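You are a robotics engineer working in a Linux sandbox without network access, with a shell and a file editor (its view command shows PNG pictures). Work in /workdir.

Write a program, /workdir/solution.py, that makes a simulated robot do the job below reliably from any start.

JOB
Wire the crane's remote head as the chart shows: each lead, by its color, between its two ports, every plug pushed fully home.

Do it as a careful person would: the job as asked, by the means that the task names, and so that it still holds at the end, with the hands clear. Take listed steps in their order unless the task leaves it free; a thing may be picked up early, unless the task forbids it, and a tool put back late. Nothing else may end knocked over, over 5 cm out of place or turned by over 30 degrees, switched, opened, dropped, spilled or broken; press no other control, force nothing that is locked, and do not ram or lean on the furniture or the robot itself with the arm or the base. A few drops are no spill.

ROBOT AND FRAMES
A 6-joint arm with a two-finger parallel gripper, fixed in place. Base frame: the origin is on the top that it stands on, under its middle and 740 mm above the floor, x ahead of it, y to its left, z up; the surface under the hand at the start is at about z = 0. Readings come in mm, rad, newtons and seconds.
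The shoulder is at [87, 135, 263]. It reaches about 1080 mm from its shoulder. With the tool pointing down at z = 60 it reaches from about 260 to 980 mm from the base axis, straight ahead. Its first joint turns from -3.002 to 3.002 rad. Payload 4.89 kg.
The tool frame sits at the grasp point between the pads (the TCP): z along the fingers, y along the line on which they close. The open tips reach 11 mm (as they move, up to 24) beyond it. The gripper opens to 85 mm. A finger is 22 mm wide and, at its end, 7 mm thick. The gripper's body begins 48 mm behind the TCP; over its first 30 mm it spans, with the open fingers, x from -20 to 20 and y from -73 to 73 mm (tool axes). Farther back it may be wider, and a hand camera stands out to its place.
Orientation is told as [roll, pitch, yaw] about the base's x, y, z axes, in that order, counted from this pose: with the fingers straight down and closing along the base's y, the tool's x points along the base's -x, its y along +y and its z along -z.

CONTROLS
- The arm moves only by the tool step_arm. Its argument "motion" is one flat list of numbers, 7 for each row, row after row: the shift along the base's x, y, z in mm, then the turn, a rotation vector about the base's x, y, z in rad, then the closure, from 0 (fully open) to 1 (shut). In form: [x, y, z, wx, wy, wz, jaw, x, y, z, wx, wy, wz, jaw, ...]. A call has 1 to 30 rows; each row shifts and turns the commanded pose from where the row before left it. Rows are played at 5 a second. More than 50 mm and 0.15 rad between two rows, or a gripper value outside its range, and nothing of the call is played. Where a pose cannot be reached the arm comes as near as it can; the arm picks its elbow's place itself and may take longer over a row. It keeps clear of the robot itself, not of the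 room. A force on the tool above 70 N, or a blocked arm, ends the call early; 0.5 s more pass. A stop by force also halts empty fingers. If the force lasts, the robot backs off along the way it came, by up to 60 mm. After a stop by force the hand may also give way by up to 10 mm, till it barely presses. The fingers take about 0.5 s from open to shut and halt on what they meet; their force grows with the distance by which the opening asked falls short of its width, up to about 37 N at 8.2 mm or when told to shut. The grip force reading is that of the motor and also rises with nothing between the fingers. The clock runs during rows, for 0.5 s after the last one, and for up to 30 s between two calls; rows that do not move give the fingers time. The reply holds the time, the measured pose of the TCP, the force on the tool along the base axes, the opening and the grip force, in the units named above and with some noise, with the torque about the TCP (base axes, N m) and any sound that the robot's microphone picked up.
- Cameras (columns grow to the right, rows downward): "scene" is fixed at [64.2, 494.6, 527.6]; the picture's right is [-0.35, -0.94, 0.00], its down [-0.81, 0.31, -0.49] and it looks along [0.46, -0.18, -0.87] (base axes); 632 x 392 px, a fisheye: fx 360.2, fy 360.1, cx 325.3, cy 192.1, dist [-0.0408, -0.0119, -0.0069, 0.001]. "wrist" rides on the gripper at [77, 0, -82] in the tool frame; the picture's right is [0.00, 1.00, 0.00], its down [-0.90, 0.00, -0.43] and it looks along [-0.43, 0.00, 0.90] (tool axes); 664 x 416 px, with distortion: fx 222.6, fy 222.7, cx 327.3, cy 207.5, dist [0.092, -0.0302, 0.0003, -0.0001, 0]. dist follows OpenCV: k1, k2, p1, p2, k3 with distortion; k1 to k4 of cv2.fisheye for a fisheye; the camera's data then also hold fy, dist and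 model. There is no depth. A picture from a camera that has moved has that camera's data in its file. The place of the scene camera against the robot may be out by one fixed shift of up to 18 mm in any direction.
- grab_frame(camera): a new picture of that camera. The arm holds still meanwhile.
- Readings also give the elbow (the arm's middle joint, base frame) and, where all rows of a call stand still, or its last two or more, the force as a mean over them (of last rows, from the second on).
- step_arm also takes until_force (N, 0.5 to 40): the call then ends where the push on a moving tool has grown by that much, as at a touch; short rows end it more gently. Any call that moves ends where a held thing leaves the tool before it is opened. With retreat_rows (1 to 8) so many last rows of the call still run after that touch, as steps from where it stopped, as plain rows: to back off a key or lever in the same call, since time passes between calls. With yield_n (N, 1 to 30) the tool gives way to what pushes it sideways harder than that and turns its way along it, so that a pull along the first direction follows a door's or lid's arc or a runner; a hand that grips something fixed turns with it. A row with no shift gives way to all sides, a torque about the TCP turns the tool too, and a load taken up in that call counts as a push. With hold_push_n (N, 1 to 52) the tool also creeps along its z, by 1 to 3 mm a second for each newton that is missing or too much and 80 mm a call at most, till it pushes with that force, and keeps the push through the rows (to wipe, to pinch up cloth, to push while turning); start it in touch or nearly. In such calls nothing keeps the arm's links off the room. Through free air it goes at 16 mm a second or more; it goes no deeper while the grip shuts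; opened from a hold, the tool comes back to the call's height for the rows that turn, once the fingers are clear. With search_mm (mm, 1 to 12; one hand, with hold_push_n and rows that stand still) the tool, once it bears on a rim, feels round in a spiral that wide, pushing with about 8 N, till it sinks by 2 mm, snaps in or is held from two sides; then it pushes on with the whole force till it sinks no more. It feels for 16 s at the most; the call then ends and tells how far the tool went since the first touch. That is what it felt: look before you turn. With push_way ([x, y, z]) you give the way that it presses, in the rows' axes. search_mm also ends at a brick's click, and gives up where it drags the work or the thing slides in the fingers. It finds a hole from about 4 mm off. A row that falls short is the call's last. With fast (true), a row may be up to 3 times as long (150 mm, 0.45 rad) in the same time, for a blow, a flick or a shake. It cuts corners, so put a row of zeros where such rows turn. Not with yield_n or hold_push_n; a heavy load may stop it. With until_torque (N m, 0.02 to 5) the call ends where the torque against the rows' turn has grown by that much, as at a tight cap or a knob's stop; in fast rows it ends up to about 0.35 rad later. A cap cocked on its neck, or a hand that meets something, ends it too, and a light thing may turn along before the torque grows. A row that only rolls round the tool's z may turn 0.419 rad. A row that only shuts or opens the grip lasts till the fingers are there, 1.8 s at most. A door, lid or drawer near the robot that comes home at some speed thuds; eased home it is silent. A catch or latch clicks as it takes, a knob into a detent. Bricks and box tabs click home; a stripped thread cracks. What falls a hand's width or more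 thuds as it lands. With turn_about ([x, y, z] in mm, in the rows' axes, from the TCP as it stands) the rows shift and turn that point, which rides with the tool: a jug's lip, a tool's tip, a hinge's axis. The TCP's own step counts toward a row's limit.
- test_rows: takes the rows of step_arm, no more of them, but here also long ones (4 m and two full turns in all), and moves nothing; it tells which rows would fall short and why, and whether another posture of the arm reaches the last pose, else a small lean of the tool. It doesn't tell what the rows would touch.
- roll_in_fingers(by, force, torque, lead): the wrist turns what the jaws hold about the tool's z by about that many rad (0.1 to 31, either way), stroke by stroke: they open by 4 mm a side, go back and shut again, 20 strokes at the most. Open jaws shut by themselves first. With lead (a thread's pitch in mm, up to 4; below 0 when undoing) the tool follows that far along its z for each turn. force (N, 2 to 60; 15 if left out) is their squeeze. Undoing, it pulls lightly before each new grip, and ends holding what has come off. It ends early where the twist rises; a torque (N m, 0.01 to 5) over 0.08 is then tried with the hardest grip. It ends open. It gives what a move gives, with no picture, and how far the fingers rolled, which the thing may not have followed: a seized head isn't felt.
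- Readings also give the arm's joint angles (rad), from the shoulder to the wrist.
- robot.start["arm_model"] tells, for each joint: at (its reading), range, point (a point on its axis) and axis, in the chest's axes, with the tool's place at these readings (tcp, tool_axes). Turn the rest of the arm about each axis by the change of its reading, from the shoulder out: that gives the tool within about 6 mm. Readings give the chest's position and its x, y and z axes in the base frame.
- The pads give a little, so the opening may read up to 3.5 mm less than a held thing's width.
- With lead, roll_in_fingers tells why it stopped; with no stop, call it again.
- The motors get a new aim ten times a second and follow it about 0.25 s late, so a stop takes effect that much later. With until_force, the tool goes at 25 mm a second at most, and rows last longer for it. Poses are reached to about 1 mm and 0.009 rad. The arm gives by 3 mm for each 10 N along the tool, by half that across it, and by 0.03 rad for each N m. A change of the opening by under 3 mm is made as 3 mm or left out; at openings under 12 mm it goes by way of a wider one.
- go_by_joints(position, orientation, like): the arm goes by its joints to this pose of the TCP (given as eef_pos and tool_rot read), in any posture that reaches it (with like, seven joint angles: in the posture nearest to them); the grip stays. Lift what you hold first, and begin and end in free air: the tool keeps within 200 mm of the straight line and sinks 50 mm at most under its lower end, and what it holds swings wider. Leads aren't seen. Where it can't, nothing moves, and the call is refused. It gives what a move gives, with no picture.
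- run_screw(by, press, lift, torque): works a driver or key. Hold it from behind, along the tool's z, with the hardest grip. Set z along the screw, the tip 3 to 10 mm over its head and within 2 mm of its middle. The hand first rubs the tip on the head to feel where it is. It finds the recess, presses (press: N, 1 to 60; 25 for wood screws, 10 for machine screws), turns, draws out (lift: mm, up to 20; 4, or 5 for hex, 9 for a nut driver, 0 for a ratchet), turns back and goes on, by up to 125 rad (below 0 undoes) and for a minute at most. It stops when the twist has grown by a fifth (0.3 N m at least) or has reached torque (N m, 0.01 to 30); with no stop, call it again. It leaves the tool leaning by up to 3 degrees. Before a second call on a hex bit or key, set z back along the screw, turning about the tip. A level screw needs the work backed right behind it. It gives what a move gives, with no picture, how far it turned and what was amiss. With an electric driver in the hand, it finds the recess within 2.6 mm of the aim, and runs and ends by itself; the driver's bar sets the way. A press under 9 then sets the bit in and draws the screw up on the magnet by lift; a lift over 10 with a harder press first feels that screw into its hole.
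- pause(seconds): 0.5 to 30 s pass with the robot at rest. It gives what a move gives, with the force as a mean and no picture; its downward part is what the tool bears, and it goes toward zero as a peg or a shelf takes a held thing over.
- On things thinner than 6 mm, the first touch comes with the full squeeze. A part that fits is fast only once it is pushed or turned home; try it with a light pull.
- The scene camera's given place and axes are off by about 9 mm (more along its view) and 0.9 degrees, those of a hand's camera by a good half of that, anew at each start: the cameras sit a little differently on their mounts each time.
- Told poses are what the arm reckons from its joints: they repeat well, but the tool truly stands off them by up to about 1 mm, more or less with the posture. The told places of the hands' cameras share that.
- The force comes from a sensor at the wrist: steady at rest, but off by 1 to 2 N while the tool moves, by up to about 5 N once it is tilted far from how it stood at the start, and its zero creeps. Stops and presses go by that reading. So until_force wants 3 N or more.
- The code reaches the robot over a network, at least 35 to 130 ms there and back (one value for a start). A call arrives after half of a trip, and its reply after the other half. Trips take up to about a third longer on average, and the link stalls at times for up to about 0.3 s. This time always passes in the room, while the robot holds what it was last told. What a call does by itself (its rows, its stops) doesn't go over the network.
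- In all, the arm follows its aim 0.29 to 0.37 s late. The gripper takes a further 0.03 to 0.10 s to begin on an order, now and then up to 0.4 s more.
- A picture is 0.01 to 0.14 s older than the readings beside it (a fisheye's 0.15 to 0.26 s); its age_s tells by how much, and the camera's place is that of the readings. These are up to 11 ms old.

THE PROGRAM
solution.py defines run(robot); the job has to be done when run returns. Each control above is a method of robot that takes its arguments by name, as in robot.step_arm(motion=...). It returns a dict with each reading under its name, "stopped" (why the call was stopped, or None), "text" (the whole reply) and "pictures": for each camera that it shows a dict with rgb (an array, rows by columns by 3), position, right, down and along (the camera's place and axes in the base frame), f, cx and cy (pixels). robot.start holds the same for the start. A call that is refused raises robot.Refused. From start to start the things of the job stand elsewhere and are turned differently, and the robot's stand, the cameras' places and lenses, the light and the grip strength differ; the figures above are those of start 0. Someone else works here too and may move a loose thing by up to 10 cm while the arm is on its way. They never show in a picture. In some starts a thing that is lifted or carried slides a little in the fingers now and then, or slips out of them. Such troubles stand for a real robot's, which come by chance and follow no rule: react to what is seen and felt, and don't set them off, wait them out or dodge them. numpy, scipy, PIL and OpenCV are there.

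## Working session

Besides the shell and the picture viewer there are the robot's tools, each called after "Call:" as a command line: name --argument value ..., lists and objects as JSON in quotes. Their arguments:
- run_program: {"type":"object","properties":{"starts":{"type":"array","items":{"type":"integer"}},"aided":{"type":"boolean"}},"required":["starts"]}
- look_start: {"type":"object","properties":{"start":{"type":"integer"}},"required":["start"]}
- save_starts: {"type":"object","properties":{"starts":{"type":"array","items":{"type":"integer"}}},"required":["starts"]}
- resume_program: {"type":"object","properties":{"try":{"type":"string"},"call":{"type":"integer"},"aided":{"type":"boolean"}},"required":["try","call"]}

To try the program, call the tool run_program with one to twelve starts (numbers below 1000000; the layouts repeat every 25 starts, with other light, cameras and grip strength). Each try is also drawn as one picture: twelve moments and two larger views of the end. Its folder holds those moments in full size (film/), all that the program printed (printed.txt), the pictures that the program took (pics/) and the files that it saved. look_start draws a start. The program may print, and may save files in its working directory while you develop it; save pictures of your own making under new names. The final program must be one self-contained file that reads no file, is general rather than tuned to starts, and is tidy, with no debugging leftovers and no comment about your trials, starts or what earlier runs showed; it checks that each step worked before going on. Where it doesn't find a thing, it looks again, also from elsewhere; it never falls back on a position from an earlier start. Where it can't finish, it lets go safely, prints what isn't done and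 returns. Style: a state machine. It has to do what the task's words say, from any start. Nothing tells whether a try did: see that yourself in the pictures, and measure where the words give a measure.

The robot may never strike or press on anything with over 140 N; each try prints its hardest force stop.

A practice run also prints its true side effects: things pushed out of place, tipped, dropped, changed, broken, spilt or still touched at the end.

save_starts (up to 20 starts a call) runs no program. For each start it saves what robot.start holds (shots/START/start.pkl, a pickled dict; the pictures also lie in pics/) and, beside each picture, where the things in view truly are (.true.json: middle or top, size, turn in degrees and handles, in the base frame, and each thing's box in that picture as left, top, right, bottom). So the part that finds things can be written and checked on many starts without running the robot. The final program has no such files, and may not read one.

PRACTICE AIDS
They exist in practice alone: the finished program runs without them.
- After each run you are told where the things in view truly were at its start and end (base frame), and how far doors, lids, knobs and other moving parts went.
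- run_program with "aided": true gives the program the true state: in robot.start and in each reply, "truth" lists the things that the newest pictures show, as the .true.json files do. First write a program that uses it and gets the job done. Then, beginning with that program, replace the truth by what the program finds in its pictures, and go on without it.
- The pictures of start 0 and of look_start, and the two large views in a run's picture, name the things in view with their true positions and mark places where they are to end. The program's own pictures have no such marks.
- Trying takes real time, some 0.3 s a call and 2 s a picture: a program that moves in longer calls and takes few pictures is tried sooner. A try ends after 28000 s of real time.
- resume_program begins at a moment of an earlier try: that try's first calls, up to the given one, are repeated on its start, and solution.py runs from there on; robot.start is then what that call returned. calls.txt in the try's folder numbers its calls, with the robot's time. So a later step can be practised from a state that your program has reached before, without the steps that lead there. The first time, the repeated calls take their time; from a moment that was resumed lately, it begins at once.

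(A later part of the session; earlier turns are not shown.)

```bash
cd /workdir && sed -n 1,620p solution.py
```

```text
"""Wires the crane's remote head: four leads, eight plugs, each pushed home in its port.

Lengths are in mm and angles in rad. The rig frame has its origin on the table under the middle
of the controller's front, u along the row of devices toward the battery, v out of the fronts.
"""
from collections import Counter
from dataclasses import dataclass, replace
from enum import Enum, auto
from functools import cache
from itertools import product

import cv2
import numpy as np
from scipy.ndimage import distance_transform_edt
from scipy.optimize import least_squares
from scipy.spatial.transform import Rotation

UP = np.array([0.0, 0.0, 1.0])
TOOL_DOWN = np.diag([-1.0, 1.0, -1.0])
FULL_OPENING = 85.0
SHOULDER = np.array([60.0, 0.0, 263.0])
UPPER_ARM, FOREARM, WRIST_OFFSET = 425.0, 392.0, 134.0
CAMERA_PLACE = np.array([77.0, 0.0, -82.0])
CAMERA_AXES = np.array([[0.0, -0.9026, -0.4305], [1.0, 0.0, 0.0], [0.0, -0.4305, 0.9026]])


def wrap(angle):
    return (angle + np.pi) % (2 * np.pi) - np.pi


def heading(angle):
    return np.array([np.cos(angle), np.sin(angle), 0.0])


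def turned(yaw, lean=0.0, roll=0.0):
    """Axes whose x points along yaw, raised by lean, and rolled about itself."""
    return Rotation.from_euler("ZYX", [yaw, -lean, roll]).as_matrix()


def ramp(value, low, high):
    return np.clip((value - low) / (high - low), 0.0, 1.0)


def finger_reach(opening):
    """How far the fingertips stand beyond the TCP."""
    return np.interp(opening, [0, 20, 40, 60, 75, 85], [24.0, 23.9, 22.6, 19.5, 15.2, 11.0])


# ---------------------------------------------------------------- camera


class View:
    """A wrist picture with the camera's pose, reckoned from the tool and the mount's error."""

    def __init__(self, picture, tcp, opening, mount):
        self.rgb = picture["rgb"]
        self.tcp = np.array(tcp, float)
        self.opening = opening
        self.mount = mount
        told = np.array([picture["right"], picture["down"], picture["along"]]).T
        self.tool = Rotation.from_matrix(told @ CAMERA_AXES.T).as_matrix()
        self.focal = np.array([picture["f"], picture["fy"]])
        self.middle = np.array([picture["cx"], picture["cy"]])
        self.dist = np.array(picture["dist"], float)

    @property
    def place(self):
        return self.tcp + self.tool @ (CAMERA_PLACE + self.mount[:3])

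    @property
    def camera_axes(self):
        return CAMERA_AXES @ cv2.Rodrigues(self.mount[3:])[0]

    def project_tool(self, points):
        """Pixels of points in the tool frame; those outside the lens's field go to (-99, -99)."""
        local = (points - CAMERA_PLACE - self.mount[:3]) @ self.camera_axes
        depth = np.maximum(local[..., 2], 1e-3)
        x, y = local[..., 0] / depth, local[..., 1] / depth
        square = x * x + y * y
        k1, k2, p1, p2, k3 = self.dist
        gain = 1 + square * (k1 + square * (k2 + square * k3))
        pixels = np.stack([x * gain + 2 * p1 * x * y + p2 * (square + 2 * x * x),
                           y * gain + 2 * p2 * x * y + p1 * (square + 2 * y * y)], -1)
        return np.where((square < 3.0)[..., None], pixels * self.focal + self.middle, -99.0)

    def project(self, points):
        return self.project_tool((points - self.tcp) @ self.tool)

    def rays(self, pixels):
        """Directions in the base frame of a grid of pixels."""
        lens = np.array([[self.focal[0], 0, self.middle[0]], [0, self.focal[1], self.middle[1]], [0, 0, 1]])
        flat = cv2.undistortPoints(np.float64(pixels).reshape(-1, 1, 2), lens, self.dist).reshape(pixels.shape)
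        return np.concatenate([flat, np.ones_like(flat[..., :1])], -1) @ (self.tool @ self.camera_axes).T

    def clear(self):
        """1 where the picture shows the room, 0 where the gripper may be in the way."""
        mask = np.ones(self.rgb.shape[:2], np.float32)
        outline = np.array([[-5, -6], [22, -6], [38, 10], [66, 48], [104, 56], [170, 84], [340, 165], [340, 250],
                            [self.opening / 2.5 - 14, 250], [-6, 55]])
        for side in (-1, 1):
            tip = self.project_tool(np.array([11, side * self.opening / 2, finger_reach(self.opening)]))
            cv2.fillPoly(mask, [np.int32(tip + outline * [side, 1])], 0)
        mask[-40:] = 0
        return mask


def sample(image, pixels, border=0.0):
    """The image's values at a row or a grid of pixels, interpolated."""
    grid = np.float32(pixels).reshape(-1, pixels.shape[-2], 2)
    values = cv2.remap(image, grid, None, cv2.INTER_LINEAR, borderValue=(border,) * 3)
    return values.reshape(pixels.shape[:-1] + image.shape[2:])


# ---------------------------------------------------------------- arm


class Arm:
    """Moves the tool by place and (yaw, lean, roll), with the yaw counted without wrapping."""

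    def __init__(self, robot):
        self.robot = robot
        self.reading = robot.start
        self.mount = np.zeros(6)
        self.closure = 1 - self.opening / FULL_OPENING
        self.aim = self.place
        self.aim_axes = self.axes
        self.angles = self.measured_angles()
        self.heard = set()  # a plug snaps as it goes home and pops as it comes out

    @property
    def place(self):
        return np.array(self.reading["eef_pos"], float)

    @property
    def axes(self):
        return Rotation.from_euler("xyz", self.reading["tool_rot"]).as_matrix()

    @property
    def opening(self):
        return self.reading["grip_width"]

    @property
    def force(self):
        return np.array(self.reading["contact_force"], float)

    def measured_angles(self):
        first, *_, last = self.reading["joint angles"]
        yaw, dip, roll = Rotation.from_matrix(self.axes).as_euler("ZYX")
        return np.array([first - last + wrap(yaw - first + last), -dip, roll])

    @staticmethod
    def free_yaw(place):
        """The yaw at which the last joint is in the middle of its range, with the tool at place."""
        x, y, _ = place - SHOULDER
        return np.arctan2(y, x) - np.arcsin(min(1.0, WRIST_OFFSET / np.hypot(x, y)))

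    @staticmethod
    def yaw_near(yaw, place):
        middle = Arm.free_yaw(place)
        return middle + wrap(yaw - middle)

    def motion(self, rows):
        return np.c_[rows, np.full(len(rows), np.clip(self.closure, 0, 1))].ravel().tolist()

    def play(self, rows, **options):
        """Plays rows of shift and turn, and keeps track of the commanded pose; False if they were cut short."""
        rows = np.array(rows, float).reshape(-1, 6)
        self.reading = self.robot.step_arm(motion=self.motion(rows), **options)
        self.heard.update(filter(self.tells, ("snap", "pop")))
        begin = self.aim
        for row in rows:
            self.aim = self.aim + row[:3]
            self.aim_axes = Rotation.from_rotvec(row[3:]).as_matrix() @ self.aim_axes
        stopped = self.reading["stopped"] or "out of reach" * self.tells("out of reach")
        way = self.aim - begin
        if "row's line" in stopped and way.any():
            self.aim = begin + way * np.dot(self.place - begin, way) / np.dot(way, way)
        lag = self.place - self.aim
        twist = Rotation.from_matrix(self.axes @ self.aim_axes.T).as_rotvec()
        share = 0.0
        if way.any() and np.linalg.norm(self.force) < 3:
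            share = 0.25 if np.linalg.norm(lag) < 4 else 1.0
        if stopped and ("row's line" not in stopped or np.linalg.norm(lag) > 3 or rows[:, 3:].any()):
            share = 1.0
        self.aim = self.aim + share * lag
        self.aim_axes = Rotation.from_rotvec(share * twist).as_matrix() @ self.aim_axes
        return not stopped

    def tells(self, words):
        return words in self.reading["text"]

    @staticmethod
    def waypoints(start, goal, step, turn):
        """Poses (place and angles in one row) that lead evenly from start to goal."""
        way = goal - start
        count = int(max(np.linalg.norm(way[:3]) / step, np.abs(way[3:]).sum() / turn)) + 1
        return np.linspace(start, goal, count + 1)[1:]

    def rows_through(self, poses, most_turn):
        rows, at, axes = [], self.aim, self.aim_axes
        for pose in poses:
            spin = Rotation.from_matrix(turned(*pose[3:]) @ axes.T).as_rotvec()
            spin *= min(1.0, most_turn / max(np.linalg.norm(spin), 1e-9))
            rows.append(np.r_[pose[:3] - at, spin])
            at, axes = pose[:3], Rotation.from_rotvec(spin).as_matrix() @ axes
        return rows

    def reaches(self, *poses):
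        """Whether the arm could go through these pairs of place and angles."""
        stops = [np.r_[self.aim, self.angles]] + [np.concatenate(pose) for pose in poses]
        poses = np.concatenate([self.waypoints(start, goal, 400, 0.7) for start, goal in zip(stops, stops[1:])])
        return "fall short" not in self.robot.test_rows(motion=self.motion(self.rows_through(poses, 1.0)))["text"]

    def move(self, place, angles=None, step=40.0, turn=0.13, **options):
        """Goes straight to a pose; False if the move was cut short.

        A long turn that heeds the force is made in parts, since the sensor's zero shifts with it.
        """
        angles = self.angles if angles is None else np.pad(np.float64(angles), (0, 3 - len(angles)))
        poses = self.waypoints(np.r_[self.aim, self.angles], np.r_[place, angles], step, turn)
        count = 6 if "until_force" in options and np.abs(angles - self.angles).sum() > 0.8 else 28
        for done in range(0, len(poses), count):
            if not self.play(self.rows_through(poses[done:done + count], 0.149) + [np.zeros(6)], **options):
                self.angles = self.measured_angles()
                return False
        self.angles = angles
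        return True

    def shift(self, offset, **options):
        return self.move(self.aim + offset, **options)

    def set_opening(self, opening):
        self.closure = 1 - opening / FULL_OPENING
        self.play(np.zeros((2, 6)))

    def look(self):
        picture = self.robot.grab_frame(camera="wrist")["pictures"]["wrist"]
        return View(picture, self.place, self.opening, self.mount)


# ---------------------------------------------------------------- the row of devices

DEVICE_TOP = 76.0
DEVICE_DEPTH = 118.0
SCREW_TABS = np.array([165.0, 0.0, -215.0, -390.0])


@dataclass
class Rig:
    origin: np.ndarray
    angle: float

    def point(self, u, v, z=0.0):
        u, v, z = (np.asarray(a, float)[..., None] for a in np.broadcast_arrays(u, v, z))
        return self.origin + u * heading(self.angle) + v * heading(self.angle + np.pi / 2) + z * UP

    def local(self, points):
        return (points - self.origin) @ turned(self.angle)

    @property
    def inward(self):
        """The yaw of a plug that points into a port."""
        return self.angle - np.pi / 2


def tints(rgb):
    """How red, green, blue and yellow each pixel is, whatever its brightness."""
    red, green, blue = cv2.split(cv2.GaussianBlur(np.float32(rgb), (0, 0), 0.6))
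    total = red + green + blue + 20
    return {"red": (red - np.maximum(green, blue)) / total,
            "green": (green - np.maximum(red, blue)) / total,
            "blue": (blue - (2 * red + green) / 3) / total,
            "yellow": (np.minimum(red, green) - blue) / total}


def find_rig(views):
    """Finds the footprints of the red battery and the blue controller; gives the rig and how well it fits."""
    cell, reach = 5.0, 50
    x, y = np.meshgrid(np.arange(-400, 1150, cell), np.arange(-1150, 1150, cell))
    grid = np.stack([x, y, np.zeros_like(x)], -1)
    layers = {"red": [], "blue": []}
    for view in views:
        tint, clear = tints(view.rgb), view.clear()
        foot, top = (view.project(grid + height * UP) for height in (6, DEVICE_TOP - 4))
        for name, levels in (("red", (0.08, 0.14)), ("blue", (0.015, 0.05))):
            coloured = ramp(tint[name], *levels) * clear
            table = ramp(tint["yellow"], 0.04, 0.08) * clear * (1 - coloured)
            layers[name].append(sample(coloured, top) * (1 - sample(table, foot)))
    agreed = {name: np.sort(layer, 0)[-2] for name, layer in layers.items()}
    offsets = np.stack(np.meshgrid(*[np.arange(-reach, reach + 1) * cell] * 2), -1)
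    best = (0.0, None)
    for angle in np.radians(np.arange(-180, 180, 4)):
        u, v = np.moveaxis(offsets @ turned(angle)[:2, :2], -1, 0)
        scores = []
        for name, middle, half in (("red", 140, 42), ("blue", -25, 89)):
            outside = np.maximum(np.abs(u - middle) - half, np.abs(v) - DEVICE_DEPTH / 2)
            top, rim = outside < 0, (outside >= 0) & (outside < 35)
            kernel = np.float32(top / top.sum() - rim / rim.sum())
            scores.append(cv2.filter2D(agreed[name], -1, kernel, borderType=cv2.BORDER_CONSTANT))
        score = np.minimum(*scores) + 0.5 * np.maximum(*scores) * (np.minimum(*scores) > 0.1)
        at = np.unravel_index(score.argmax(), score.shape)
        if score[at] > best[0]:
            origin = Rig(grid[at], angle).point(-25, DEVICE_DEPTH / 2)
            best = (score[at], Rig(origin, angle))
    return best[1], best[0]


# ---------------------------------------------------------------- ports

PORT_HEIGHT = 40.0
FACE_CELL = 0.5
LABEL_RISE = 21.3
LABELS = {"OUT": (34.8, 12.2, -0.25), "POWER": (52.4, 10.4, 0.1), "PAN": (33.4, 12.2, 0.25),
          "TILT": (34.8, 12.2, -0.2), "VIDEO": (51.0, 12.2, 0.4)}  # width, height, offset along u
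RIMS = {"red": (7.5, 7.5), "green": (13.5, 10.0), "blue": (13.5, 10.0), "white": (16.0, 6.5)}


@dataclass(frozen=True)
class Port:
    device: str
    label: str
    colour: str
    u: float

    def __str__(self):
        return f"{self.device} {self.label}"


# The chart: the colour of the lead that each port takes.
PORTS = [Port("battery", "OUT", "red", 165), Port("controller", "POWER", "red", 60),
         Port("controller", "PAN", "green", 0), Port("controller", "TILT", "blue", -60),
         Port("head", "PAN", "green", -155), Port("head", "TILT", "blue", -215),
         Port("head", "VIDEO", "white", -275), Port("monitor", "VIDEO", "white", -390)]


def face_grid(margin=0.0):
    """Offsets (u, z) from a port's middle that cover it and its label, as seen from the front."""
    return np.meshgrid(np.arange(29 + margin, -29.1 - margin, -FACE_CELL),
                       np.arange(31 + margin, -10.1 - margin, -FACE_CELL))


def fine_detail(image):
    return cv2.GaussianBlur(image, (0, 0), 0.8) - cv2.GaussianBlur(image, (0, 0), 6)


@cache
def port_pattern(port):
    """What a port looks like: a bright rim round a dark hole, under its white label."""
    u, z = face_grid()
    word = np.zeros((200, 700), np.uint8)
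    cv2.putText(word, port.label, (30, 150), cv2.FONT_HERSHEY_SIMPLEX, 4, 255, 17, cv2.LINE_AA)
    left, top, width, height = cv2.boundingRect(word)
    wide, high, offset = LABELS[port.label]
    pixels = np.stack([left + width * (0.5 - (u - offset) / wide),
                       top + height * (0.5 - (z - LABEL_RISE) / high)], -1)
    half = np.array(RIMS[port.colour]) / 2
    edge = np.hypot(u, z) - half[0] if port.colour == "red" else np.maximum(abs(u) - half[0], abs(z) - half[1])
    hole = 1.2 * np.exp(-(edge / 0.7) ** 2) - 0.6 * (edge < -0.5)
    return fine_detail(np.float32(sample(word, pixels) / 255 + hole))


def sight_ports(view, rig, margin):
    """Where the ports show in a view, within margin of where the rig has them: [(port, pixel)]."""
    brightness, clear = np.log(np.float32(view.rgb[..., 1]) + 12), view.clear()
    sightings = []
    for port in PORTS:
        sight = rig.local(view.place) - [port.u, 0, PORT_HEIGHT]
        u, z = face_grid()
        cover = sample(clear, view.project(rig.point(port.u + u[::8, ::8], 0, PORT_HEIGHT + z[::8, ::8])))
        if cover.mean() < 0.97 or sight[1] / np.dot(sight, sight) < 0.0017:
            continue
        u, z = face_grid(margin)
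        patch = sample(brightness, view.project(rig.point(port.u + u, 0, PORT_HEIGHT + z)), 4.0)
        scores = cv2.matchTemplate(fine_detail(patch), port_pattern(port), cv2.TM_CCOEFF_NORMED)
        row, column = np.unravel_index(scores[1:-1, 1:-1].argmax(), np.array(scores.shape) - 2)
        near = scores[row:row + 3, column:column + 3]
        if near[1, 1] == near.max() and near[1, 1] > 0.4:
            peak = [at + 1 + (line[0] - line[2]) / (2 * (line[0] - 2 * line[1] + line[2]) - 1e-9)
                    for at, line in ((column, near[1]), (row, near[:, 1]))]
            du, dz = margin - FACE_CELL * np.array(peak)
            sightings.append((port, view.project(rig.point(port.u + du, 0, PORT_HEIGHT + dz))))
    return sightings


def fit_rig(views, rig, mount, margin):
    """Fits the rig's pose and the camera's mount (changed in place) to the ports in the views.

    Gives the rig and the ports whose sightings agree with it, one entry for each sighting.
    """
    sightings = [(view, sight_ports(view, rig, margin)) for view in views]
    sightings = [(view, seen) for view, seen in sightings if seen]
    if not sightings:
        return rig, []
    spread = np.array([4.0, 4.0, 4.0, 0.008, 0.008, 0.008])

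    def misses(values):
        mount[:] = values[4:]
        trial = Rig(values[:3], values[3])
        return np.concatenate([view.project(trial.point([port.u for port, _ in seen], 0, PORT_HEIGHT))
                               - [pixel for _, pixel in seen] for view, seen in sightings])

    def residuals(values):
        return np.r_[misses(values).ravel(), 0.3 * values[4:] / spread, 0.3 * values[2] / 3]

    values = np.r_[rig.origin, rig.angle, mount]
    for scale in (margin / 2, margin / 8, 0.4):
        values = least_squares(residuals, values, loss="cauchy", f_scale=max(scale, 0.4),
                               x_scale=np.r_[4, 4, 4, 0.01, spread]).x
    ports = [port for _, seen in sightings for port, _ in seen]
    return Rig(values[:3], values[3]), [port for port, miss in zip(ports, misses(values)) if np.hypot(*miss) < 1.2]


# ---------------------------------------------------------------- plugs and leads in pictures

COLOURS = ("red", "green", "blue", "white")
BODY_LENGTH = 32.0
BODIES = {"red": (13.0, 13.0), "green": (15.0, 14.0), "blue": (15.0, 14.0), "white": (21.0, 13.0)}
NOSES = {"red": (10.0, 5.5, 5.5), "green": (13.0, 11.7, 8.0), "blue": (13.0, 11.7, 8.0), "white": (9.0, 14.0, 4.5)}


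@dataclass(frozen=True, eq=False)
class Plug:
    """A plug by the middle of its body; the x of its axes points along the nose."""
    colour: str
    centre: np.ndarray
    yaw: float
    pitch: float = 0.0
    on_side: bool = False
    match: float = 0.0

    @property
    def axes(self):
        return turned(self.yaw, self.pitch)

    @property
    def section(self):
        """Width and height as it lies."""
        return BODIES[self.colour][::-1 if self.on_side else 1]

    def flat(self):
        """The same plug, taken to lie on its broad face."""
        return replace(self, on_side=False, centre=np.r_[self.centre[:2], BODIES[self.colour][1] / 2])

    def outlines(self):
        """Corner points of the body, the sleeve, the start of the cable and the nose."""
        rear = -BODY_LENGTH / 2
        nose, *nose_section = NOSES[self.colour]
        nose_section = nose_section[::-1 if self.on_side else 1]
        parts = [prism(rear, -rear, *np.subtract(self.section, 0.8)), cone(rear, 4.2, rear - 11, 2.8),
                 cone(rear - 11, 2.3, rear - 22, 2.3), prism(-rear, nose - rear, *nose_section)]
        axes = self.axes
        return [self.centre + part @ axes.T for part in parts]


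class Stretch(Plug):
    """A short, straight piece of a lead's cable."""
    section = (4.0, 4.0)


@cache
def prism(back, front, width, height):
    return np.array([[x, y * width / 2, z * height / 2] for x in (back, front) for y in (-1, 1) for z in (-1, 1)])


@cache
def cone(back, back_radius, front, front_radius):
    return np.array([[x, radius * np.cos(turn), radius * np.sin(turn)] for turn in np.arange(6) * np.pi / 3
                     for x, radius in ((back, back_radius), (front, front_radius))])


def depth_inside(corners, pixels):
    """How far each pixel lies inside the hull of the corners; below 0 outside."""
    hull = corners[cv2.convexHull(np.float32(corners), returnPoints=False).ravel()]
    edges = np.roll(hull, -1, 0) - hull
    normals = edges[:, ::-1] * [-1, 1] / (np.hypot(*edges.T)[:, None] + 1e-9)
    return (normals @ pixels.T - (normals * hull).sum(1)[:, None]).min(0)


def surroundings(image, mask):
    """The median of the masked pixels round each pixel of an 8-bit image."""
    nearest = distance_transform_edt(~mask[::4, ::4], return_distances=False, return_indices=True)
    return cv2.resize(np.float32(cv2.medianBlur(image[::4, ::4][tuple(nearest)], 25)), mask.shape[::-1])


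def blueness(red, blue):
    return (blue - red) / (blue + red + 60)


def least_blueness(green, table_red, table_green, table_blue):
    """Where blue begins; in the shade, white is lit by the sky, but it stays brighter than the table."""
    skylit = (blueness(table_red, table_blue) + 0.2) * ramp(green / (table_green + 1), 1.05, 1.25)
    return np.maximum(np.float32(np.interp(green, [115, 150], [0.10, 0.03])), skylit)


def outshines(blue, table_blue):
    """1 where a pixel is pure white and the table round it, though it may glare, is not."""
    headroom = np.maximum(254 - table_blue, 1)
    return ramp((blue - table_blue) / headroom, 0.7, 0.95) * ramp(headroom, 8, 16)


class Survey:
    """A view sorted by how strongly each pixel has each lead's colour; metal counts as white."""

    def __init__(self, view, rig):
        self.view = view
        self.table = self.table_mask(rig)
        ground = cv2.split(surroundings(view.rgb, self.table > 0.9))
        red, green, blue = cv2.split(cv2.GaussianBlur(np.float32(view.rgb), (0, 0), 0.6))
        yellow = np.float32(np.interp(green, [100, 200], [1.8, 0.55])) * np.maximum(green - blue, 0)
        strengths = {"red": ((red - green - yellow) / np.minimum(red + green + 40, 300) - 0.025) / 0.08,
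                     "green": ((green - np.maximum(red, blue)) / (red + green + 40) - 0.02) / 0.08,
                     "blue": (blueness(red, blue) - least_blueness(green, *ground)) / 0.07 * ramp(blue - green, -4, 4)}
        vivid = ramp(np.maximum.reduce(list(strengths.values())), 0, 1)
        pale = np.maximum(self.paleness(green, blue, vivid), 0.2 * outshines(blue, ground[2]))
        fringe = cv2.dilate(ramp(strengths["blue"], 0, 1), np.ones((3, 3)))
        strengths["white"] = np.minimum((pale - 0.04) / 0.12, 1.6) * (1 - np.maximum(vivid, fringe))
        strengths["blue"] = np.maximum(strengths["blue"], fringe * ramp(pale, 0.1, 0.4))
        self.strengths = {colour: np.float16(strength) for colour, strength in strengths.items()}
        self.bare = self.table * (1 - np.maximum.reduce([self.map(colour) for colour in COLOURS]))

    def map(self, colour, at=...):
        """How surely each pixel, or each of those given, has a colour."""
        return ramp(np.float32(self.strengths[colour][at]), 0, 1)

    def table_mask(self, rig):
        """1 where the view shows the table in front of the devices, or what lies on it."""
        height, width = self.view.rgb.shape[:2]
        rays = self.view.rays(np.stack(np.mgrid[:height:4, :width:4][::-1], -1) + 1.5) @ turned(rig.angle)
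        eye = rig.local(self.view.place)
        u, v, _ = np.moveaxis(eye + rays * (eye[2] / np.maximum(-rays[..., 2:], 1e-3)), -1, 0)
        nearest = 3 + max(0.0, -eye[1]) * DEVICE_TOP / max(eye[2] - DEVICE_TOP, 1.0)
        on_tab = (v < 27) & (np.abs(u[..., None] - SCREW_TABS).min(-1) < 14)
        ahead = (v > nearest) & (v < 520) & (u > -600) & (u < 380) & ~on_tab
        return cv2.resize(np.float32(ahead), (width, height)) * self.view.clear()

    def paleness(self, green, blue, vivid):
        """How much less yellow a pixel is than the table, be that in the sun or in the shade."""
        pale = (blue + 4) / (green + 4)
        bare = (self.table > 0.9) & (cv2.dilate(vivid, np.ones((5, 5))) < 0.3)
        levels = np.geomspace(12, 256, 9)
        bands = [pale[bare & (pale < 1.0) & (green >= low) & (green < high)] for low, high in zip(levels, levels[1:])]
        known = [(level, np.median(band)) for level, band in zip(1.2 * levels, bands) if len(band) > 200]
        pale = pale - np.float32(np.interp(green, *zip(*known or [(0, 0.75)])))
        return pale - (surroundings(np.uint8(np.clip(128 + 250 * pale, 0, 255)), bare) - 128) / 250

    def scale(self, point):
        """Pixels for each mm at a point."""
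        return self.view.focal[0] / np.linalg.norm(point - self.view.place)

    def shows(self, plug):
        """The share of a plug's corners that nothing of the robot or the devices hides."""
        return sample(self.table, self.view.project(np.concatenate(plug.outlines()[::3]))).mean()

    def blobs(self, colour, rig):
        """Places where the colour is too thick for a cable."""
        cell = 1.5
        u, v, _ = rig.local(self.view.place)
        grid = rig.point(*np.meshgrid(u + np.arange(-330, 330, cell), np.arange(max(v - 260, 0), v + 260, cell)), 8)
        flat = sample(self.map(colour) * self.table, self.view.project(grid))
        disc = cv2.getStructuringElement(cv2.MORPH_ELLIPSE, (9, 9))
        thick = cv2.filter2D(flat, -1, disc / disc.sum())
        thick = np.uint8(thick > np.maximum(0.5, 0.75 * cv2.dilate(flat, disc)))
        count, _, stats, middles = cv2.connectedComponentsWithStats(thick)
        return [grid[round(middles[i, 1]), round(middles[i, 0])] for i in range(1, count) if 12 < stats[i, 4] < 900]


class Patch:
    """The pixels of a survey round a plug, to hold that plug's silhouette against."""

    def __init__(self, survey, plug, margin, any_yaw=False):
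        self.view = survey.view
        scale = survey.scale(plug.centre)
        stride = max(1, round(scale * (1.5 if any_yaw else 0.8)))
        corners = np.concatenate(plug.outlines()[:2] + plug.outlines()[3:])
        if any_yaw:
            corners = plug.centre + np.array([30 * heading(turn) for turn in np.arange(8) * np.pi / 4])
        corners = self.view.project(corners)
        low = np.clip(corners.min(0) - margin * scale, 0, None).astype(int)
        high = np.minimum(corners.max(0) + margin * scale + 1, survey.table.shape[::-1]).astype(int)
        pixels = np.mgrid[low[0]:max(high[0], low[0]):stride, low[1]:max(high[1], low[1]):stride].reshape(2, -1).T
        self.pixels = pixels[depth_inside(corners, pixels) > -margin * scale]
        at = self.pixels[:, 1], self.pixels[:, 0]
        strength = np.float32(survey.strengths[plug.colour][at])
        core = np.hypot(*(self.pixels - self.view.project(plug.centre)).T) < 7 * scale
        level = max(0.5, np.percentile(np.r_[0, strength[core]], 60))
        self.own = ramp(strength, max(0, 0.2 * level - 0.3), 0.6 * level)
        metal = (survey.map("white", at) + survey.map("blue", at)) * (plug.colour != "white")
        self.solid = np.minimum(1, self.own + metal)
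        others = sum(survey.map(colour, at) for colour in COLOURS if colour not in (plug.colour, "white"))
        self.weight = np.tile(survey.table[at] * stride / scale, 2)
        self.unhidden = np.tile(np.clip(1 - others, 0.25, 1), 2)

    def compare(self, plug):
        """What is expected and what is seen, of the plug's own colour and of it together with metal."""
        *coloured, nose = [ramp(depth_inside(self.view.project(part), self.pixels), -1.3, 1.3)
                           for part in plug.outlines()]
        coloured = np.maximum.reduce(coloured)
        tinted = nose * self.own * (plug.colour in ("white", "blue"))
        expected = np.r_[np.maximum(coloured, tinted), np.maximum(coloured, nose)]
        return expected * self.weight, np.r_[self.own, self.solid] * self.weight


def overlap(patches, plug):
    expected, seen = np.concatenate([patch.compare(plug) for patch in patches], 1)
    return np.minimum(expected, seen).sum() / (np.maximum(expected, seen).sum() + 1e-6)


def refine(plug, surveys, free):
    """Fits a plug's silhouette to the surveys; free says how far (x, y, z, yaw, pitch) may stray."""
    free, level = np.array(free, float), plug.section[1] / 2
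    for margin in (6.0, 3.5):
        patches, first = [Patch(survey, plug, margin) for survey in surveys], plug

        def moved(values):
            *shift, turn, tilt = values * free
            return replace(first, centre=first.centre + shift, yaw=first.yaw + turn, pitch=first.pitch + tilt)

        def residuals(values):
            trial = moved(values)
            resting = [(trial.centre[2] - level) / free[2], trial.pitch / free[4]] if free[2] else [0, 0]
```

```bash
cd /workdir && sed -n 620,1200p solution.py
```

```text
            resting = [(trial.centre[2] - level) / free[2], trial.pitch / free[4]] if free[2] else [0, 0]
            return np.concatenate([np.subtract(*patch.compare(trial)) * patch.unhidden for patch in patches]
                                  + [values * 0.1, resting])

        values = np.zeros(5)
        for _ in range(5):
            misses = residuals(values)
            slopes = np.array([(residuals(values + 0.03 * step) - misses) / 0.03 if free @ step else 0 * misses
                               for step in np.eye(5)])
            change = -np.linalg.solve(slopes @ slopes.T + 0.5 * np.eye(5), slopes @ misses)
            values += 1.3 * change
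            if np.abs(change).max() < 0.02:
                break
        plug = moved(values)
    return replace(plug, match=overlap([Patch(survey, plug, 3.5) for survey in surveys], plug))


def best_surveys(plug, surveys, count):
    """The surveys that show a plug best."""
    rated = [(survey.scale(plug.centre) * survey.shows(plug) ** 3, survey) for survey in surveys]
    rated.sort(key=lambda pair: -pair[0])
    return [survey for rating, survey in rated[:count] if rating > max(0.3, 0.6 * rated[0][0])]


def plug_at(colour, point, surveys):
    """The plug that best explains a blob of its colour, or None."""
    guess = Plug(colour, np.r_[point[:2], BODIES[colour][1] / 2], 0.0)
    surveys = best_surveys(guess, surveys, 2)
    if not surveys:
        return None
    patches = [Patch(surveys[0], guess, 2.0, any_yaw=True)]
    yaw = max(np.arange(12) * np.pi / 12,
              key=lambda yaw: sum(overlap(patches, replace(guess, yaw=yaw + half)) for half in (0, np.pi)))
    trials = [replace(guess, yaw=yaw + half, on_side=on_side, centre=np.r_[point[:2], BODIES[colour][1 - on_side] / 2])
              for half in (0, np.pi) for on_side in {False, colour == "white"}]
    return max((refine(trial, surveys, (4, 4, 0, 0.15, 0)) for trial in trials), key=lambda plug: plug.match)


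def find_plugs(colour, surveys, rig):
    """All that may be a plug of this colour lying on the table, the surest first."""
    points, plugs = [], []
    for survey in surveys:
        for point in survey.blobs(colour, rig):
            if all(np.linalg.norm(point - other) > 9 for other in points):
                points.append(point)
    found = [plug for point in points if (plug := plug_at(colour, point, surveys))
             and rig.local(np.concatenate(plug.outlines()[::3]))[:, 1].min() > -3]
    for plug in sorted(found, key=lambda plug: -plug.match):
        if all(np.linalg.norm(plug.centre - other.centre) > 12 for other in plugs):
            plugs.append(plug)
    return plugs


def show_depth(surveys):
    """Whether the views were taken far enough apart to tell heights."""
    return np.linalg.norm(np.ptp([survey.view.place[:2] for survey in surveys], axis=0)) > 60


def posed(plug, surveys):
    """The plug with its height and pitch from several views, or flat on the table if that fits as well."""
    free = refine(plug, surveys, (2, 2, 3, 0.05, 0.15)) if show_depth(surveys) else plug
    return free if free.match > plug.match + 0.025 or abs(free.pitch) > np.radians(4) else plug


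def find_stretches(colour, surveys, rig, near):
    """Stretches of cable round a point, on the table or over it, that all views agree on, if only faintly."""
    u, v, _ = rig.local(near)
    u, v = np.meshgrid(u + np.arange(-170, 170, 1.5), np.arange(max(v - 170, 10), v + 170, 1.5))
    stretches = []
    for level, height in product((0.4, 0.18), np.arange(2, 46, 4)):
        grid = rig.point(u, v, height)
        shown, seen = np.moveaxis([[sample(layer, survey.view.project(grid)) > least
                                    for layer, least in ((survey.table, 0.4), (survey.map(colour), level))]
                                   for survey in surveys], 1, 0)
        points = grid[((shown & seen).sum(0) >= 3) & ~(shown & ~seen).any(0)]
        for point in points[::3]:
            close = points[np.linalg.norm(points - point, axis=1) < 12]
            if len(close) < 15 or any(np.linalg.norm((point - other.centre)[:2]) < 10 for other in stretches):
                continue
            spread, ways = np.linalg.eigh(np.cov(close[:, :2].T))
            if spread[0] < 4 and spread[1] > 25:
                stretches.append(Stretch(colour, close.mean(0), np.arctan2(ways[1, 1], ways[0, 1]), match=level))
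    return stretches


def starts_on_top(plug, survey):
    """Whether a cable, followed from its plug, passes over another lead before it passes under one.

    None if the cable is lost from sight before that is known.
    """
    own = survey.map(plug.colour)
    others = np.maximum.reduce([survey.map(colour) for colour in COLOURS if colour != plug.colour])
    turns = np.array([kink + bend * np.arange(12)
                      for kink, bend in product(np.linspace(-0.3, 0.3, 13), np.linspace(-0.08, 0.08, 5))])
    point, yaw = np.r_[plug.centre[:2], 5] - 28 * heading(plug.yaw), plug.yaw + np.pi
    flanks, lost = [], 0
    for _ in range(110):
        ways = np.stack([np.cos(yaw + turns), np.sin(yaw + turns), 0 * turns], -1)
        arcs, aside = point + 1.5 * np.cumsum(ways, 1), np.cross(UP, ways)
        fits = sum(sample(own, survey.view.project(arcs + side * aside)) for side in (-1.5, 0, 1.5)).sum(1)
        best = np.argmax(fits - 2 * np.abs(turns).mean(1))
        point, yaw = arcs[best, 1], yaw + turns[best, 1]
        pixels = survey.view.project(point + np.outer([-7, 7, -1, 0, 1], aside[best, 1]))
        other = sample(others, pixels) > 0.5
        lost = lost + 1 if sample(own, pixels[2:]).max() < 0.3 else 0
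        if lost > 6:
            return None
        if other[2:].all():
            return False
        if len(flanks) > 1 and np.any(flanks[-11:-1], 0).all():
            return True
        flanks.append(other[:2])
    return False


# ---------------------------------------------------------------- the hand among the things

# Boxes round the row, the head's camera, the screen, the joystick and the chart: u, half width, front v, top.
FIXTURES = [(-110, 330, 0, DEVICE_TOP), (-220, 80, -35, 190), (-390, 80, -80, 190), (0, 25, -62, 140),
            (-110, 240, -140, 120), (-110, 240, -200, 240), (-110, 240, -260, 380)]
LINK_RADIUS, LOWEST_WRIST = 52.0, 100.0
WRIST_RANGE = 2.85
FINGER_WIDTH, FINGER_THICKNESS = 22.0, 7.5
# Ways to hold a plug: with the camera ahead of it or not, the hand's lean, and what speaks against it.
HOLDS = [(False, 0, 0), (False, 20, 15), (True, -33, 20), (True, -18, 30), (True, 0, 35)]
ROLLS = (0, -7, 7, -13, 13, -19, 19)


@cache
def hand_hull(opening):
    """Points on the outside of the hand and its camera, with x ahead and z up the tool."""
    tip, gap = -finger_reach(opening), opening / 2
    knuckle = np.interp(opening, [0, 40, 85], [63, 68, 74])
    outline = np.array([[11, gap + 7.5, tip], [11, gap + 10, tip + 20], [20, gap + 31, tip + 42],
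                        [20, knuckle, 66], [20, knuckle, 90]])
    edge = np.concatenate([np.linspace(low, high, 6) for low, high in zip(outline, outline[1:])])
    fingers = [edge * [x, y, 1] for x in (-1, 0, 1) for y in (-1, 1)]
    body = [radius * heading(turn) + height * UP for turn in np.arange(12) * np.pi / 6
            for radius, height in ((42, 70), (42, 150), (55, 160), (55, 250))]
    camera = prism(-105, -55, 50, 40) + 97 * UP
    return np.concatenate(fingers + [body, camera])


def arm_joints(place, axes):
    """The shoulder, the three joints of the wrist and the elbow's axis, with the tool at this pose."""
    last = place + 242 * axes[:, 2]
    left = heading(Arm.free_yaw(last) + np.pi / 2)
    link = np.cross(left, axes[:, 2])
    middle = last - 100 * link / np.linalg.norm(link)
    return SHOULDER + 7 * left, middle - 127 * left, middle, last, left


def arm_spine(place, axes):
    """Points along the forearm and the wrist."""
    shoulder, first, middle, last, left = arm_joints(place, axes)
    span = np.linalg.norm(first - shoulder)
    way = (first - shoulder) / span
    along = (UPPER_ARM ** 2 - FOREARM ** 2 + span ** 2) / (2 * span)
    elbow = shoulder + along * way + np.sqrt(max(0, UPPER_ARM ** 2 - along ** 2)) * np.cross(way, left)
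    return np.concatenate([np.linspace(elbow, first, 10), np.linspace(first - 15 * left, middle, 5), [last]])


def overreach(place, angles):
    """How far a pose lies beyond the arm's easy reach."""
    shoulder, first, *_ = arm_joints(place, turned(*angles))
    return max(0.0, np.linalg.norm(first - shoulder) - (UPPER_ARM + FOREARM - 25))


def within_reach(place, angles):
    """The place, drawn toward the shoulder at its height as far as the arm needs it."""
    way = (SHOULDER - place) * [1, 1, 0]
    return place + 1.25 * overreach(place, angles) * way / np.linalg.norm(way)


def clearance(rig, place, angles, opening, seated=()):
    """The least distance of hand and arm from the devices and the seated plugs, and of the arm from the table."""
    boxes = FIXTURES + [(port.u, 11, 48, PORT_HEIGHT + 8) for port in seated]
    middle, half, front, top = np.array(boxes).T[..., None]

    def beyond(points):
        u, v, z = rig.local(points).T
        return np.array([abs(u - middle) - half, v - front, z - top])

    axes = turned(*angles)
    spine = arm_spine(place, axes)
    return min(beyond(place + hand_hull(round(opening)) @ axes.T).max(0).min(),
               np.linalg.norm(np.maximum(beyond(spine), 0), axis=0).min() - LINK_RADIUS,
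               spine[:, 2].min() - LOWEST_WRIST)


def finger_drop(axes, opening):
    """How far the lowest corner of the fingertips lies under their middle."""
    return np.abs(axes[2, :2]) @ [FINGER_WIDTH / 2, opening / 2 + FINGER_THICKNESS]


def clutter(points, surveys):
    """How surely something lies at each point: it is free if any view shows bare table behind it."""
    return 1 - np.max([sample(survey.bare, survey.view.project(points)) for survey in surveys], 0)


def covered(points, surveys):
    """How surely something lies on the table at each point, or no view shows it."""
    shown, bare = np.moveaxis([[sample(layer, survey.view.project(points)) for layer in (survey.table, survey.bare)]
                               for survey in surveys], 1, 0)
    return np.maximum((shown - bare).max(0), 1 - shown.max(0))


def in_loop(rig, colour, point):
    """Whether a point lies where the loop of that lead will come to lie."""
    one, other = (port.u for port in PORTS if port.colour == colour)
    u, v, _ = rig.local(point)
    return np.hypot((u - (one + other) / 2) / (abs(one - other) / 2 + 45), max(0, v - 60) / 165) < 1


def in_bight(ends, point):
    """Whether a point lies within the bend of a lead whose plugs lie side by side."""
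    if len(ends) < 2 or np.linalg.norm(ends[0].centre - ends[1].centre) > 80:
        return False
    yaw = ends[0].yaw + wrap(ends[1].yaw - ends[0].yaw) / 2
    ahead, beside, _ = (point - (ends[0].centre + ends[1].centre) / 2) @ turned(yaw)
    return -175 < ahead < 0 and abs(beside) < 52


def seated_plug(rig, port, gap=0.0):
    return Plug(port.colour, rig.point(port.u, BODY_LENGTH / 2 + gap, PORT_HEIGHT), rig.inward)


@dataclass(frozen=True, eq=False)
class Hold:
    """How a plug sits between the fingers, and the hand's angles at which it is level and points as it lay."""
    offset: np.ndarray  # of its middle from the TCP, in the hand's axes
    yaw: float
    lean: float
    roll: float


@dataclass(frozen=True, eq=False)
class Grasp:
    """A way to take a plug, or a stretch of cable, by its sides from above."""
    plug: Plug
    yaw: float  # of the hand, counted without wrapping
    lean: float
    roll: float
    back: float  # of the fingertips' middle, behind the body's
    lift: float  # of the fingertips' lowest edge, over the table or what the plug lies on
    opening: float

    @property
    def angles(self):
        return np.array([self.yaw, self.lean, self.roll])

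    @property
    def kind(self):
        return self.plug.colour, np.cos(self.yaw - self.plug.yaw) > 0, self.lean

    @property
    def tip(self):
        floor = max(0.0, self.plug.centre[2] - self.plug.section[1] / 2 - 3)
        height = floor + self.lift + finger_drop(turned(*self.angles), self.opening)
        return (self.plug.centre - self.back * heading(self.plug.yaw)) * [1, 1, 0] + height * UP

    @property
    def place(self):
        return self.tip + finger_reach(self.plug.section[0]) * turned(*self.angles)[:, 2]

    @property
    def overlap(self):
        """How far the higher of the two pads reaches down the plug's side."""
        width, height = self.plug.section
        pad = self.tip[2] + width / 2 * abs(np.sin(self.roll)) - 8 * abs(np.sin(self.lean))
        return self.plug.centre[2] + height / 2 - pad

    def hold(self, place, axes):
        """The hold that results from closing the fingers at this pose; the pads centre the plug but don't roll it."""
        level = turned(self.plug.yaw) @ self.plug.axes.T @ turned(*self.angles)
        yaw, dip, roll = Rotation.from_matrix(level).as_euler("ZYX")
        return Hold((self.plug.centre - place) @ axes * [1, 0, 1], self.yaw + wrap(yaw - self.yaw), -dip, roll)

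    def fouling(self, surveys):
        """About how many cubic mm of other things the fingers would meet as they sink and close."""
        reach = np.arange(self.plug.section[0] / 2 + 3.5, self.opening / 2 + FINGER_THICKNESS + 2, 2)
        swept = np.stack(np.meshgrid(np.arange(-12, 13, 2), np.r_[-reach, reach], np.arange(1, 34, 2)), -1)
        points = self.tip + swept.reshape(-1, 3) @ turned(*self.angles).T
        return 8 * ramp(clutter(points, surveys), 0.35, 0.75).sum()


def across(yaw, lean, roll):
    """The angles of a hand, leaning and rolled by so many degrees, whose fingers close square to yaw."""
    lean, roll = np.radians([lean, roll])
    return yaw - np.arctan(np.sin(lean) * np.tan(roll)), lean, roll


def plugging_grasps(plug, swing, port_place):
    """Grasps from which the wrist can swing the plug into its port, each with what speaks against it."""
    for reverse, lean, drawback in HOLDS:
        yaw = Arm.yaw_near(plug.yaw + swing + np.pi * reverse, port_place) - swing
        if abs(yaw - Arm.free_yaw(plug.centre)) > WRIST_RANGE:
            continue
        for roll, back, lift, play in product(ROLLS, (0, 4, -3, 8), (1.5, 5.5), (15, 9)):
            grasp = Grasp(plug, *across(yaw, lean, roll), 4 - abs(lean) / 9 + back, lift, plug.section[0] + play)
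            if grasp.overlap > 2.5:
                yield grasp, drawback + 6 * abs(roll) + 5 * abs(back) + 40 * (lift > 2) + 25 * (play < 12)


def moving_grasps(plug):
    """Grasps that are good enough to move the plug aside, each with what speaks against it."""
    for half, lean, roll, back, lift, play in product((0.0, np.pi), (0, 25, -25), ROLLS, (2, -6, 10, -14, 18),
                                                      (1.0, 5.5), (9, 15)):
        yaw = Arm.yaw_near(plug.yaw + half, plug.centre)
        grasp = Grasp(plug, *across(yaw, lean, roll), back, lift, plug.section[0] + play)
        if abs(grasp.yaw - Arm.free_yaw(plug.centre)) < WRIST_RANGE and grasp.overlap > 3.5:
            yield grasp, 3 * abs(roll) + 2 * abs(lean) + 5 * abs(back - 2) + 30 * (lift > 2) + 15 * (play < 12)


def cable_grasps(stretches, near):
    """Grasps on stretches of cable near a likely stretch, or a little off a plug, each with what speaks against it."""
    for stretch, half in product(stretches, (0.0, np.pi)):
        grasp = Grasp(stretch, Arm.yaw_near(stretch.yaw + half, stretch.centre), 0.0, 0.0, 0.0, 0.3, 22.0)
        distance = np.linalg.norm((stretch.centre - near.centre)[:2])
        if abs(grasp.yaw - Arm.free_yaw(stretch.centre)) < WRIST_RANGE and (distance > 35 or isinstance(near, Stretch)):
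            yield grasp, 3 * distance + 500 * (0.4 - stretch.match)


# ---------------------------------------------------------------- the job

LOOKOUTS = [  # two rounds of place, yaw and lean
    [((520, 0, 520), 70, 0), ((520, 0, 520), 0, 10), ((520, 0, 520), -80, 25), ((450, -30, 520), -120, 25)],
    [((450, -450, 520), -100, 10), ((620, -200, 520), -40, 0), ((650, 300, 520), 0, 0), ((480, 420, 520), 30, 10)]]
ROW_VIEWS = [(70, 140, 140, 0, 50), (-110, 140, 140, 0, 50), (-290, 140, 140, 0, 50)]  # u, v, z, turn and lean
PORT_VIEWS = [(-270, 70, 110, -35, 45), (-230, 70, 110, 40, 45), (-200, 130, 120, 85, 5), (-110, 45, 125, 0, 10),
              (-40, 130, 120, -85, 5), (10, 70, 110, -40, 45), (20, 70, 110, 35, 45)]
PLUG_VIEWS = [(30, 62, -15), (30, -62, -15), (-75, 0, 0)]  # ahead of the plug, beside it, and lean
LEAD_VIEWS = [(0, 0), (0, 70), (70, 30), (-70, 30)]  # u and v from its middle
MAIN_SPOTS = [(-290, 130), (-110, 150), (70, 130)]
MORE_SPOTS = [(-200, 300), (0, 300), (-430, 130), (210, 130), (-400, 300), (160, 300)]
ORDER = ("red", "white", "green", "blue")
MOST_TRIES, MOST_CLEARINGS, MOST_REGRASPS, MOST_TROUBLES = 30, 6, 3, 6
PLUGGING_FOULING, CABLE_FOULING, MOVING_FOULING = 160.0, 500.0, 1500.0  # the most, in cubic mm
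SURE_MATCH, LEAST_MATCH = 0.68, 0.5
LEAST_RIG_SCORE = 0.25
CARRY_HEIGHT, HANGING_HEIGHT, LANE_LENGTH = 68.0, 400.0, 280.0
LEAD_SPAN, DRAWN_SPAN = 490.0, 340.0
SEATED_BLUR = 50.0  # seen from above, a seated plug passes for a loose one up to this far from it
BROAD_GRIP = 27.0  # N, on the broad white plug while it is pushed in
ASTRIDE_OPENING = 12.5
MOST_PULL, LIGHT_PULL = 6.0, 3.5  # N, on a lead while it is carried and to straighten it
TIPPING_ROLL = np.radians(55)
GIVE = 2.7  # N for each mm that the arm and the pads give under a push
PUSH_DEPTH = 11.0  # the arm must be able to aim this far past the touch
SQUEEZE, SQUEEZE_TRAVEL = 4.5, 8.2  # N for each mm that the fingers are asked past a thing, up to that many mm


class State(Enum):
    FIND_DEVICES = auto()
    MEASURE_PORTS = auto()
    SURVEY = auto()
    CHOOSE = auto()
    INSPECT = auto()
    FIND_CABLE = auto()
    GRASP = auto()
    TIP = auto()
    PARK = auto()
    CARRY = auto()
    INSERT = auto()
    PUT_DOWN = auto()
    PUT_BACK = auto()
    CHECK_PORT = auto()
    PRESS_HOME = auto()
    CHECK_ALL = auto()
    RECOVER = auto()
    FINISH = auto()
    END = auto()


def among(plug, others):
    return any(other.colour == plug.colour and np.linalg.norm(plug.centre - other.centre) < 12 for other in others)


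class Job:
    """The state machine: each state is the method of its name, which gives the next state."""

    def __init__(self, robot):
        self.arm = Arm(robot)
        self.rig = None
        self.seated = set()
        self.tries, self.misses = Counter(), Counter()
        self.overviews, self.surveys, self.close_ups, self.spots = [], [], [], []
        self.found = {}  # what may be plugs, by colour and number of surveys
        self.mistaken, self.awkward = [], []  # what was no plug, and plugs that can't be plugged in as they lie
        self.snagged = set()  # leads that caught, stay twisted or are missed: taken elsewhere and lifted clear
        self.plug = self.port = None  # with no port, the plug is only moved aside
        self.seen = self.chosen = self.held = None
        self.overhead = False

    def step(self, state):
        try:
            return getattr(self, state.name.lower())()
        except (self.arm.robot.Refused, ValueError, cv2.error) as trouble:
            print(f"{state.name} failed: {trouble}")
            self.tries["troubles"] += 1
            return State.RECOVER if self.tries["troubles"] <= MOST_TROUBLES else State.END

    # ---- getting about

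    @property
    def outward(self):
        return heading(self.rig.inward + np.pi)

    def travel(self, place, angles, **options):
        """Goes to a pose, by way of open air where the straight way comes near the devices; False if it can't."""
        arm, rig = self.arm, self.rig
        opening = max(arm.opening, FULL_OPENING * (1 - arm.closure))
        ends = [np.r_[arm.aim, arm.angles], np.r_[place, np.pad(angles, (0, 3 - len(angles)))]]
        rooms = [clearance(rig, end[:3], end[3:], opening) for end in ends]
        if rooms[1] < min(-5, rooms[0]):
            return False
        for distance in (0, 60, 100, 140, 190, 260):
            vias = [end + np.r_[max(0, distance - rig.local(end[:3])[1]) * self.outward, 0, 0, 0] for end in ends]
            way = [ends[0], *vias, ends[1]]
            poses = np.concatenate([np.linspace(one, other, 12) for one, other in zip(way, way[1:])])
            if all(clearance(rig, pose[:3], pose[3:], opening) > min(8.5, *rooms) - 0.5 for pose in poses):
                break
        return all(arm.move(goal[:3], goal[3:], **options) for before, goal in zip(way, way[1:])
                   if np.abs(goal - before).max() > 1e-6)

    def survey_from(self, eye, yaw, lean):
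        """Takes a picture from as near that place as the hand can safely go."""
        angles = (self.arm.yaw_near(yaw, eye) if abs(yaw - self.arm.free_yaw(eye)) > WRIST_RANGE else yaw, lean)
        place = within_reach(eye - turned(*angles) @ TOOL_DOWN @ CAMERA_PLACE, angles)
        place[2] = max(place[2], 70)
        self.arm.closure = 0.0
        for _ in range(80):
            if clearance(self.rig, place, angles, FULL_OPENING) > 10:
                break
            place = place + 3 * self.outward + 3 * UP * (place[2] < DEVICE_TOP + 25)
        self.travel(place, angles)
        return Survey(self.arm.look(), self.rig)

    def survey_over(self, u, v, height=260):
        eye = self.rig.point(u, v, height)
        return self.survey_from(eye, self.arm.yaw_near(self.rig.inward + np.pi, eye), np.radians(-15))

    def survey_round(self, point, yaw):
        """Looks at a point from three sides, and again with the hand turned round if the arm can't get to them."""
        self.close_ups = []
        for way in (yaw, yaw + np.pi):
            self.close_ups += [self.survey_from(point + turned(way) @ [ahead, side, 160], way, np.radians(lean))
                               for ahead, side, lean in PLUG_VIEWS]
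            if show_depth(self.close_ups):
                break

    def rise(self, height=110.0):
        if self.arm.place[2] < height - 2:
            self.arm.shift((height - self.arm.place[2]) * UP, step=20)

    # ---- the devices

    def find_devices(self):
        """Looks round from high up, then makes sure of the row from in front of it."""
        arm = self.arm
        self.rig = None
        self.tries["devices"] += 1
        if self.tries["devices"] > 4:
            return State.FINISH
        self.rise(520)
        for place, yaw, lean in LOOKOUTS[1 - self.tries["devices"] % 2]:
            arm.move(place, np.radians([yaw, lean]))
            self.overviews.append(arm.look())
        rig, score = find_rig(self.overviews[-8:])
        for _ in range(3):
            if score < LEAST_RIG_SCORE:
                break
            views = []
            for place in (rig.point(-160, 220, 480), rig.point(20, 200, 460)):
                angles = (arm.yaw_near(rig.inward, place), np.radians(15))
                arm.move(within_reach(place, angles), angles)
                views.append(arm.look())
            guess, (rig, score) = rig, find_rig(views)
            if score > LEAST_RIG_SCORE and np.linalg.norm(rig.origin - guess.origin) < 80:
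                self.rig = rig
                return State.MEASURE_PORTS
        return State.FIND_DEVICES

    def measure_ports(self):
        arm, views = self.arm, []
        for poses, margins in ((ROW_VIEWS, (40, 12)), (PORT_VIEWS, (10, 4))):
            for u, v, z, turn, lean in poses:
                place = self.rig.point(u, v, z)
                arm.move(place, (arm.yaw_near(self.rig.inward, place) + np.radians(turn), np.radians(lean)))
                views.append(arm.look())
            for margin in margins:
                self.rig, seen = fit_rig(views, self.rig, arm.mount, margin)
            if len(set(seen)) < 5:
                arm.mount[:] = 0
                arm.move(arm.aim + 100 * self.outward, (arm.angles[0], 0.0))
                return State.FIND_DEVICES
        return State.SURVEY

    def is_seated(self, port, survey):
        found = refine(seated_plug(self.rig, port), [survey], (3, 3, 0, 0.05, 0))
        u, v, _ = self.rig.local(found.centre)
        return found.match > LEAST_MATCH and abs(u - port.u) < 6 and -10 < v - BODY_LENGTH / 2 < 5

    def looks_seated(self, port):
        """Looks down along the front at the port, a little from the side."""
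        return self.is_seated(port, self.survey_over(port.u + 70 * np.sign(-110 - port.u), 25, 200))

    def check_port(self):
        if self.looks_seated(self.port) or self.feels_home(self.port):
            self.seated.add(self.port)
        return State.SURVEY

    def check_all(self):
        """Looks at each port that was filled, and feels for any plug that doesn't show in it."""
        self.arm.heard.discard("pop")
        self.seated = {port for port in PORTS
                       if port in self.seated and (self.looks_seated(port) or self.feels_home(port))}
        return State.SURVEY if self.unfinished() else State.FINISH

    # ---- choosing a plug

    def open_ports(self, colour):
        return [port for port in PORTS if port.colour == colour and port not in self.seated]

    def anchors(self, colour):
        return [seated_plug(self.rig, port).centre for port in self.seated if port.colour == colour]

    def unfinished(self):
        return [colour for colour in ORDER if self.open_ports(colour) and self.tries[colour] < MOST_TRIES]

    def loose_plugs(self, colour, least=LEAST_MATCH):
        """The lead's plugs that lie on the table, the one nearest to the row first."""
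        key = colour, len(self.surveys)
        if key not in self.found:
            self.found[key] = find_plugs(colour, self.surveys, self.rig)
        plugs = [plug for plug in self.found[key] if plug.match > least and not among(plug, self.mistaken)
                 and all(SEATED_BLUR < np.linalg.norm(plug.centre - anchor) < LEAD_SPAN
                         for anchor in self.anchors(colour))]
        return sorted(plugs[:len(self.open_ports(colour))], key=lambda plug: self.rig.local(plug.centre)[1])

    def mates(self, plug):
        """The plug at the lead's other end, if it is loose and seen."""
        return [other for other in self.loose_plugs(plug.colour) if not among(other, [plug])]

    def in_way_of(self, colour):
        """The loose plugs of other leads that lie in this lead's bend, or where its loop will come to lie."""
        return [plug for other in self.unfinished() if other != colour for plug in self.loose_plugs(other)
                if in_loop(self.rig, colour, plug.centre) or in_bight(self.loose_plugs(colour), plug.centre)]

    def survey(self):
        if "pop" in self.arm.heard:
            return State.CHECK_ALL
        if not self.unfinished():
            return State.PRESS_HOME
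        u = self.rig.local(self.arm.place)[0]
        self.surveys = [self.survey_over(*spot) for spot in (MAIN_SPOTS if u < -110 else MAIN_SPOTS[::-1])]
        self.found, self.spots, self.awkward = {}, list(MORE_SPOTS), []
        return State.CHOOSE

    def search(self, colour):
        """Looks from more and more places, until the lead's loose plugs are found; gives those not awkward."""
        ports = self.open_ports(colour)
        self.spots.sort(key=lambda spot: -abs(spot[0] - ports[0].u))
        while len(self.loose_plugs(colour, SURE_MATCH)) < len(ports) and self.spots:
            self.surveys.append(self.survey_over(*self.spots.pop()))
        return [plug for plug in self.loose_plugs(colour) if not among(plug, self.awkward)]

    def choose(self):
        """Picks the next plug. A lead once begun is finished, as two half-plugged leads wind round each other."""
        begun = [colour for colour in self.unfinished() if self.anchors(colour)]
        colours = sorted(begun or self.unfinished(), key=lambda colour: len(self.in_way_of(colour)))
        self.port, self.overhead = None, False
        for colour in colours:
            plugs = self.search(colour)
            if begun and colour in self.snagged:
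                self.snagged.remove(colour)
                self.plug = self.likely_stretch(colour)
                return State.FIND_CABLE
            if plugs and self.in_way_of(colour) and self.tries["clearing", colour] < MOST_CLEARINGS:
                self.tries["clearing", colour] += 1
                return self.clear_away(self.in_way_of(colour)[0])
```

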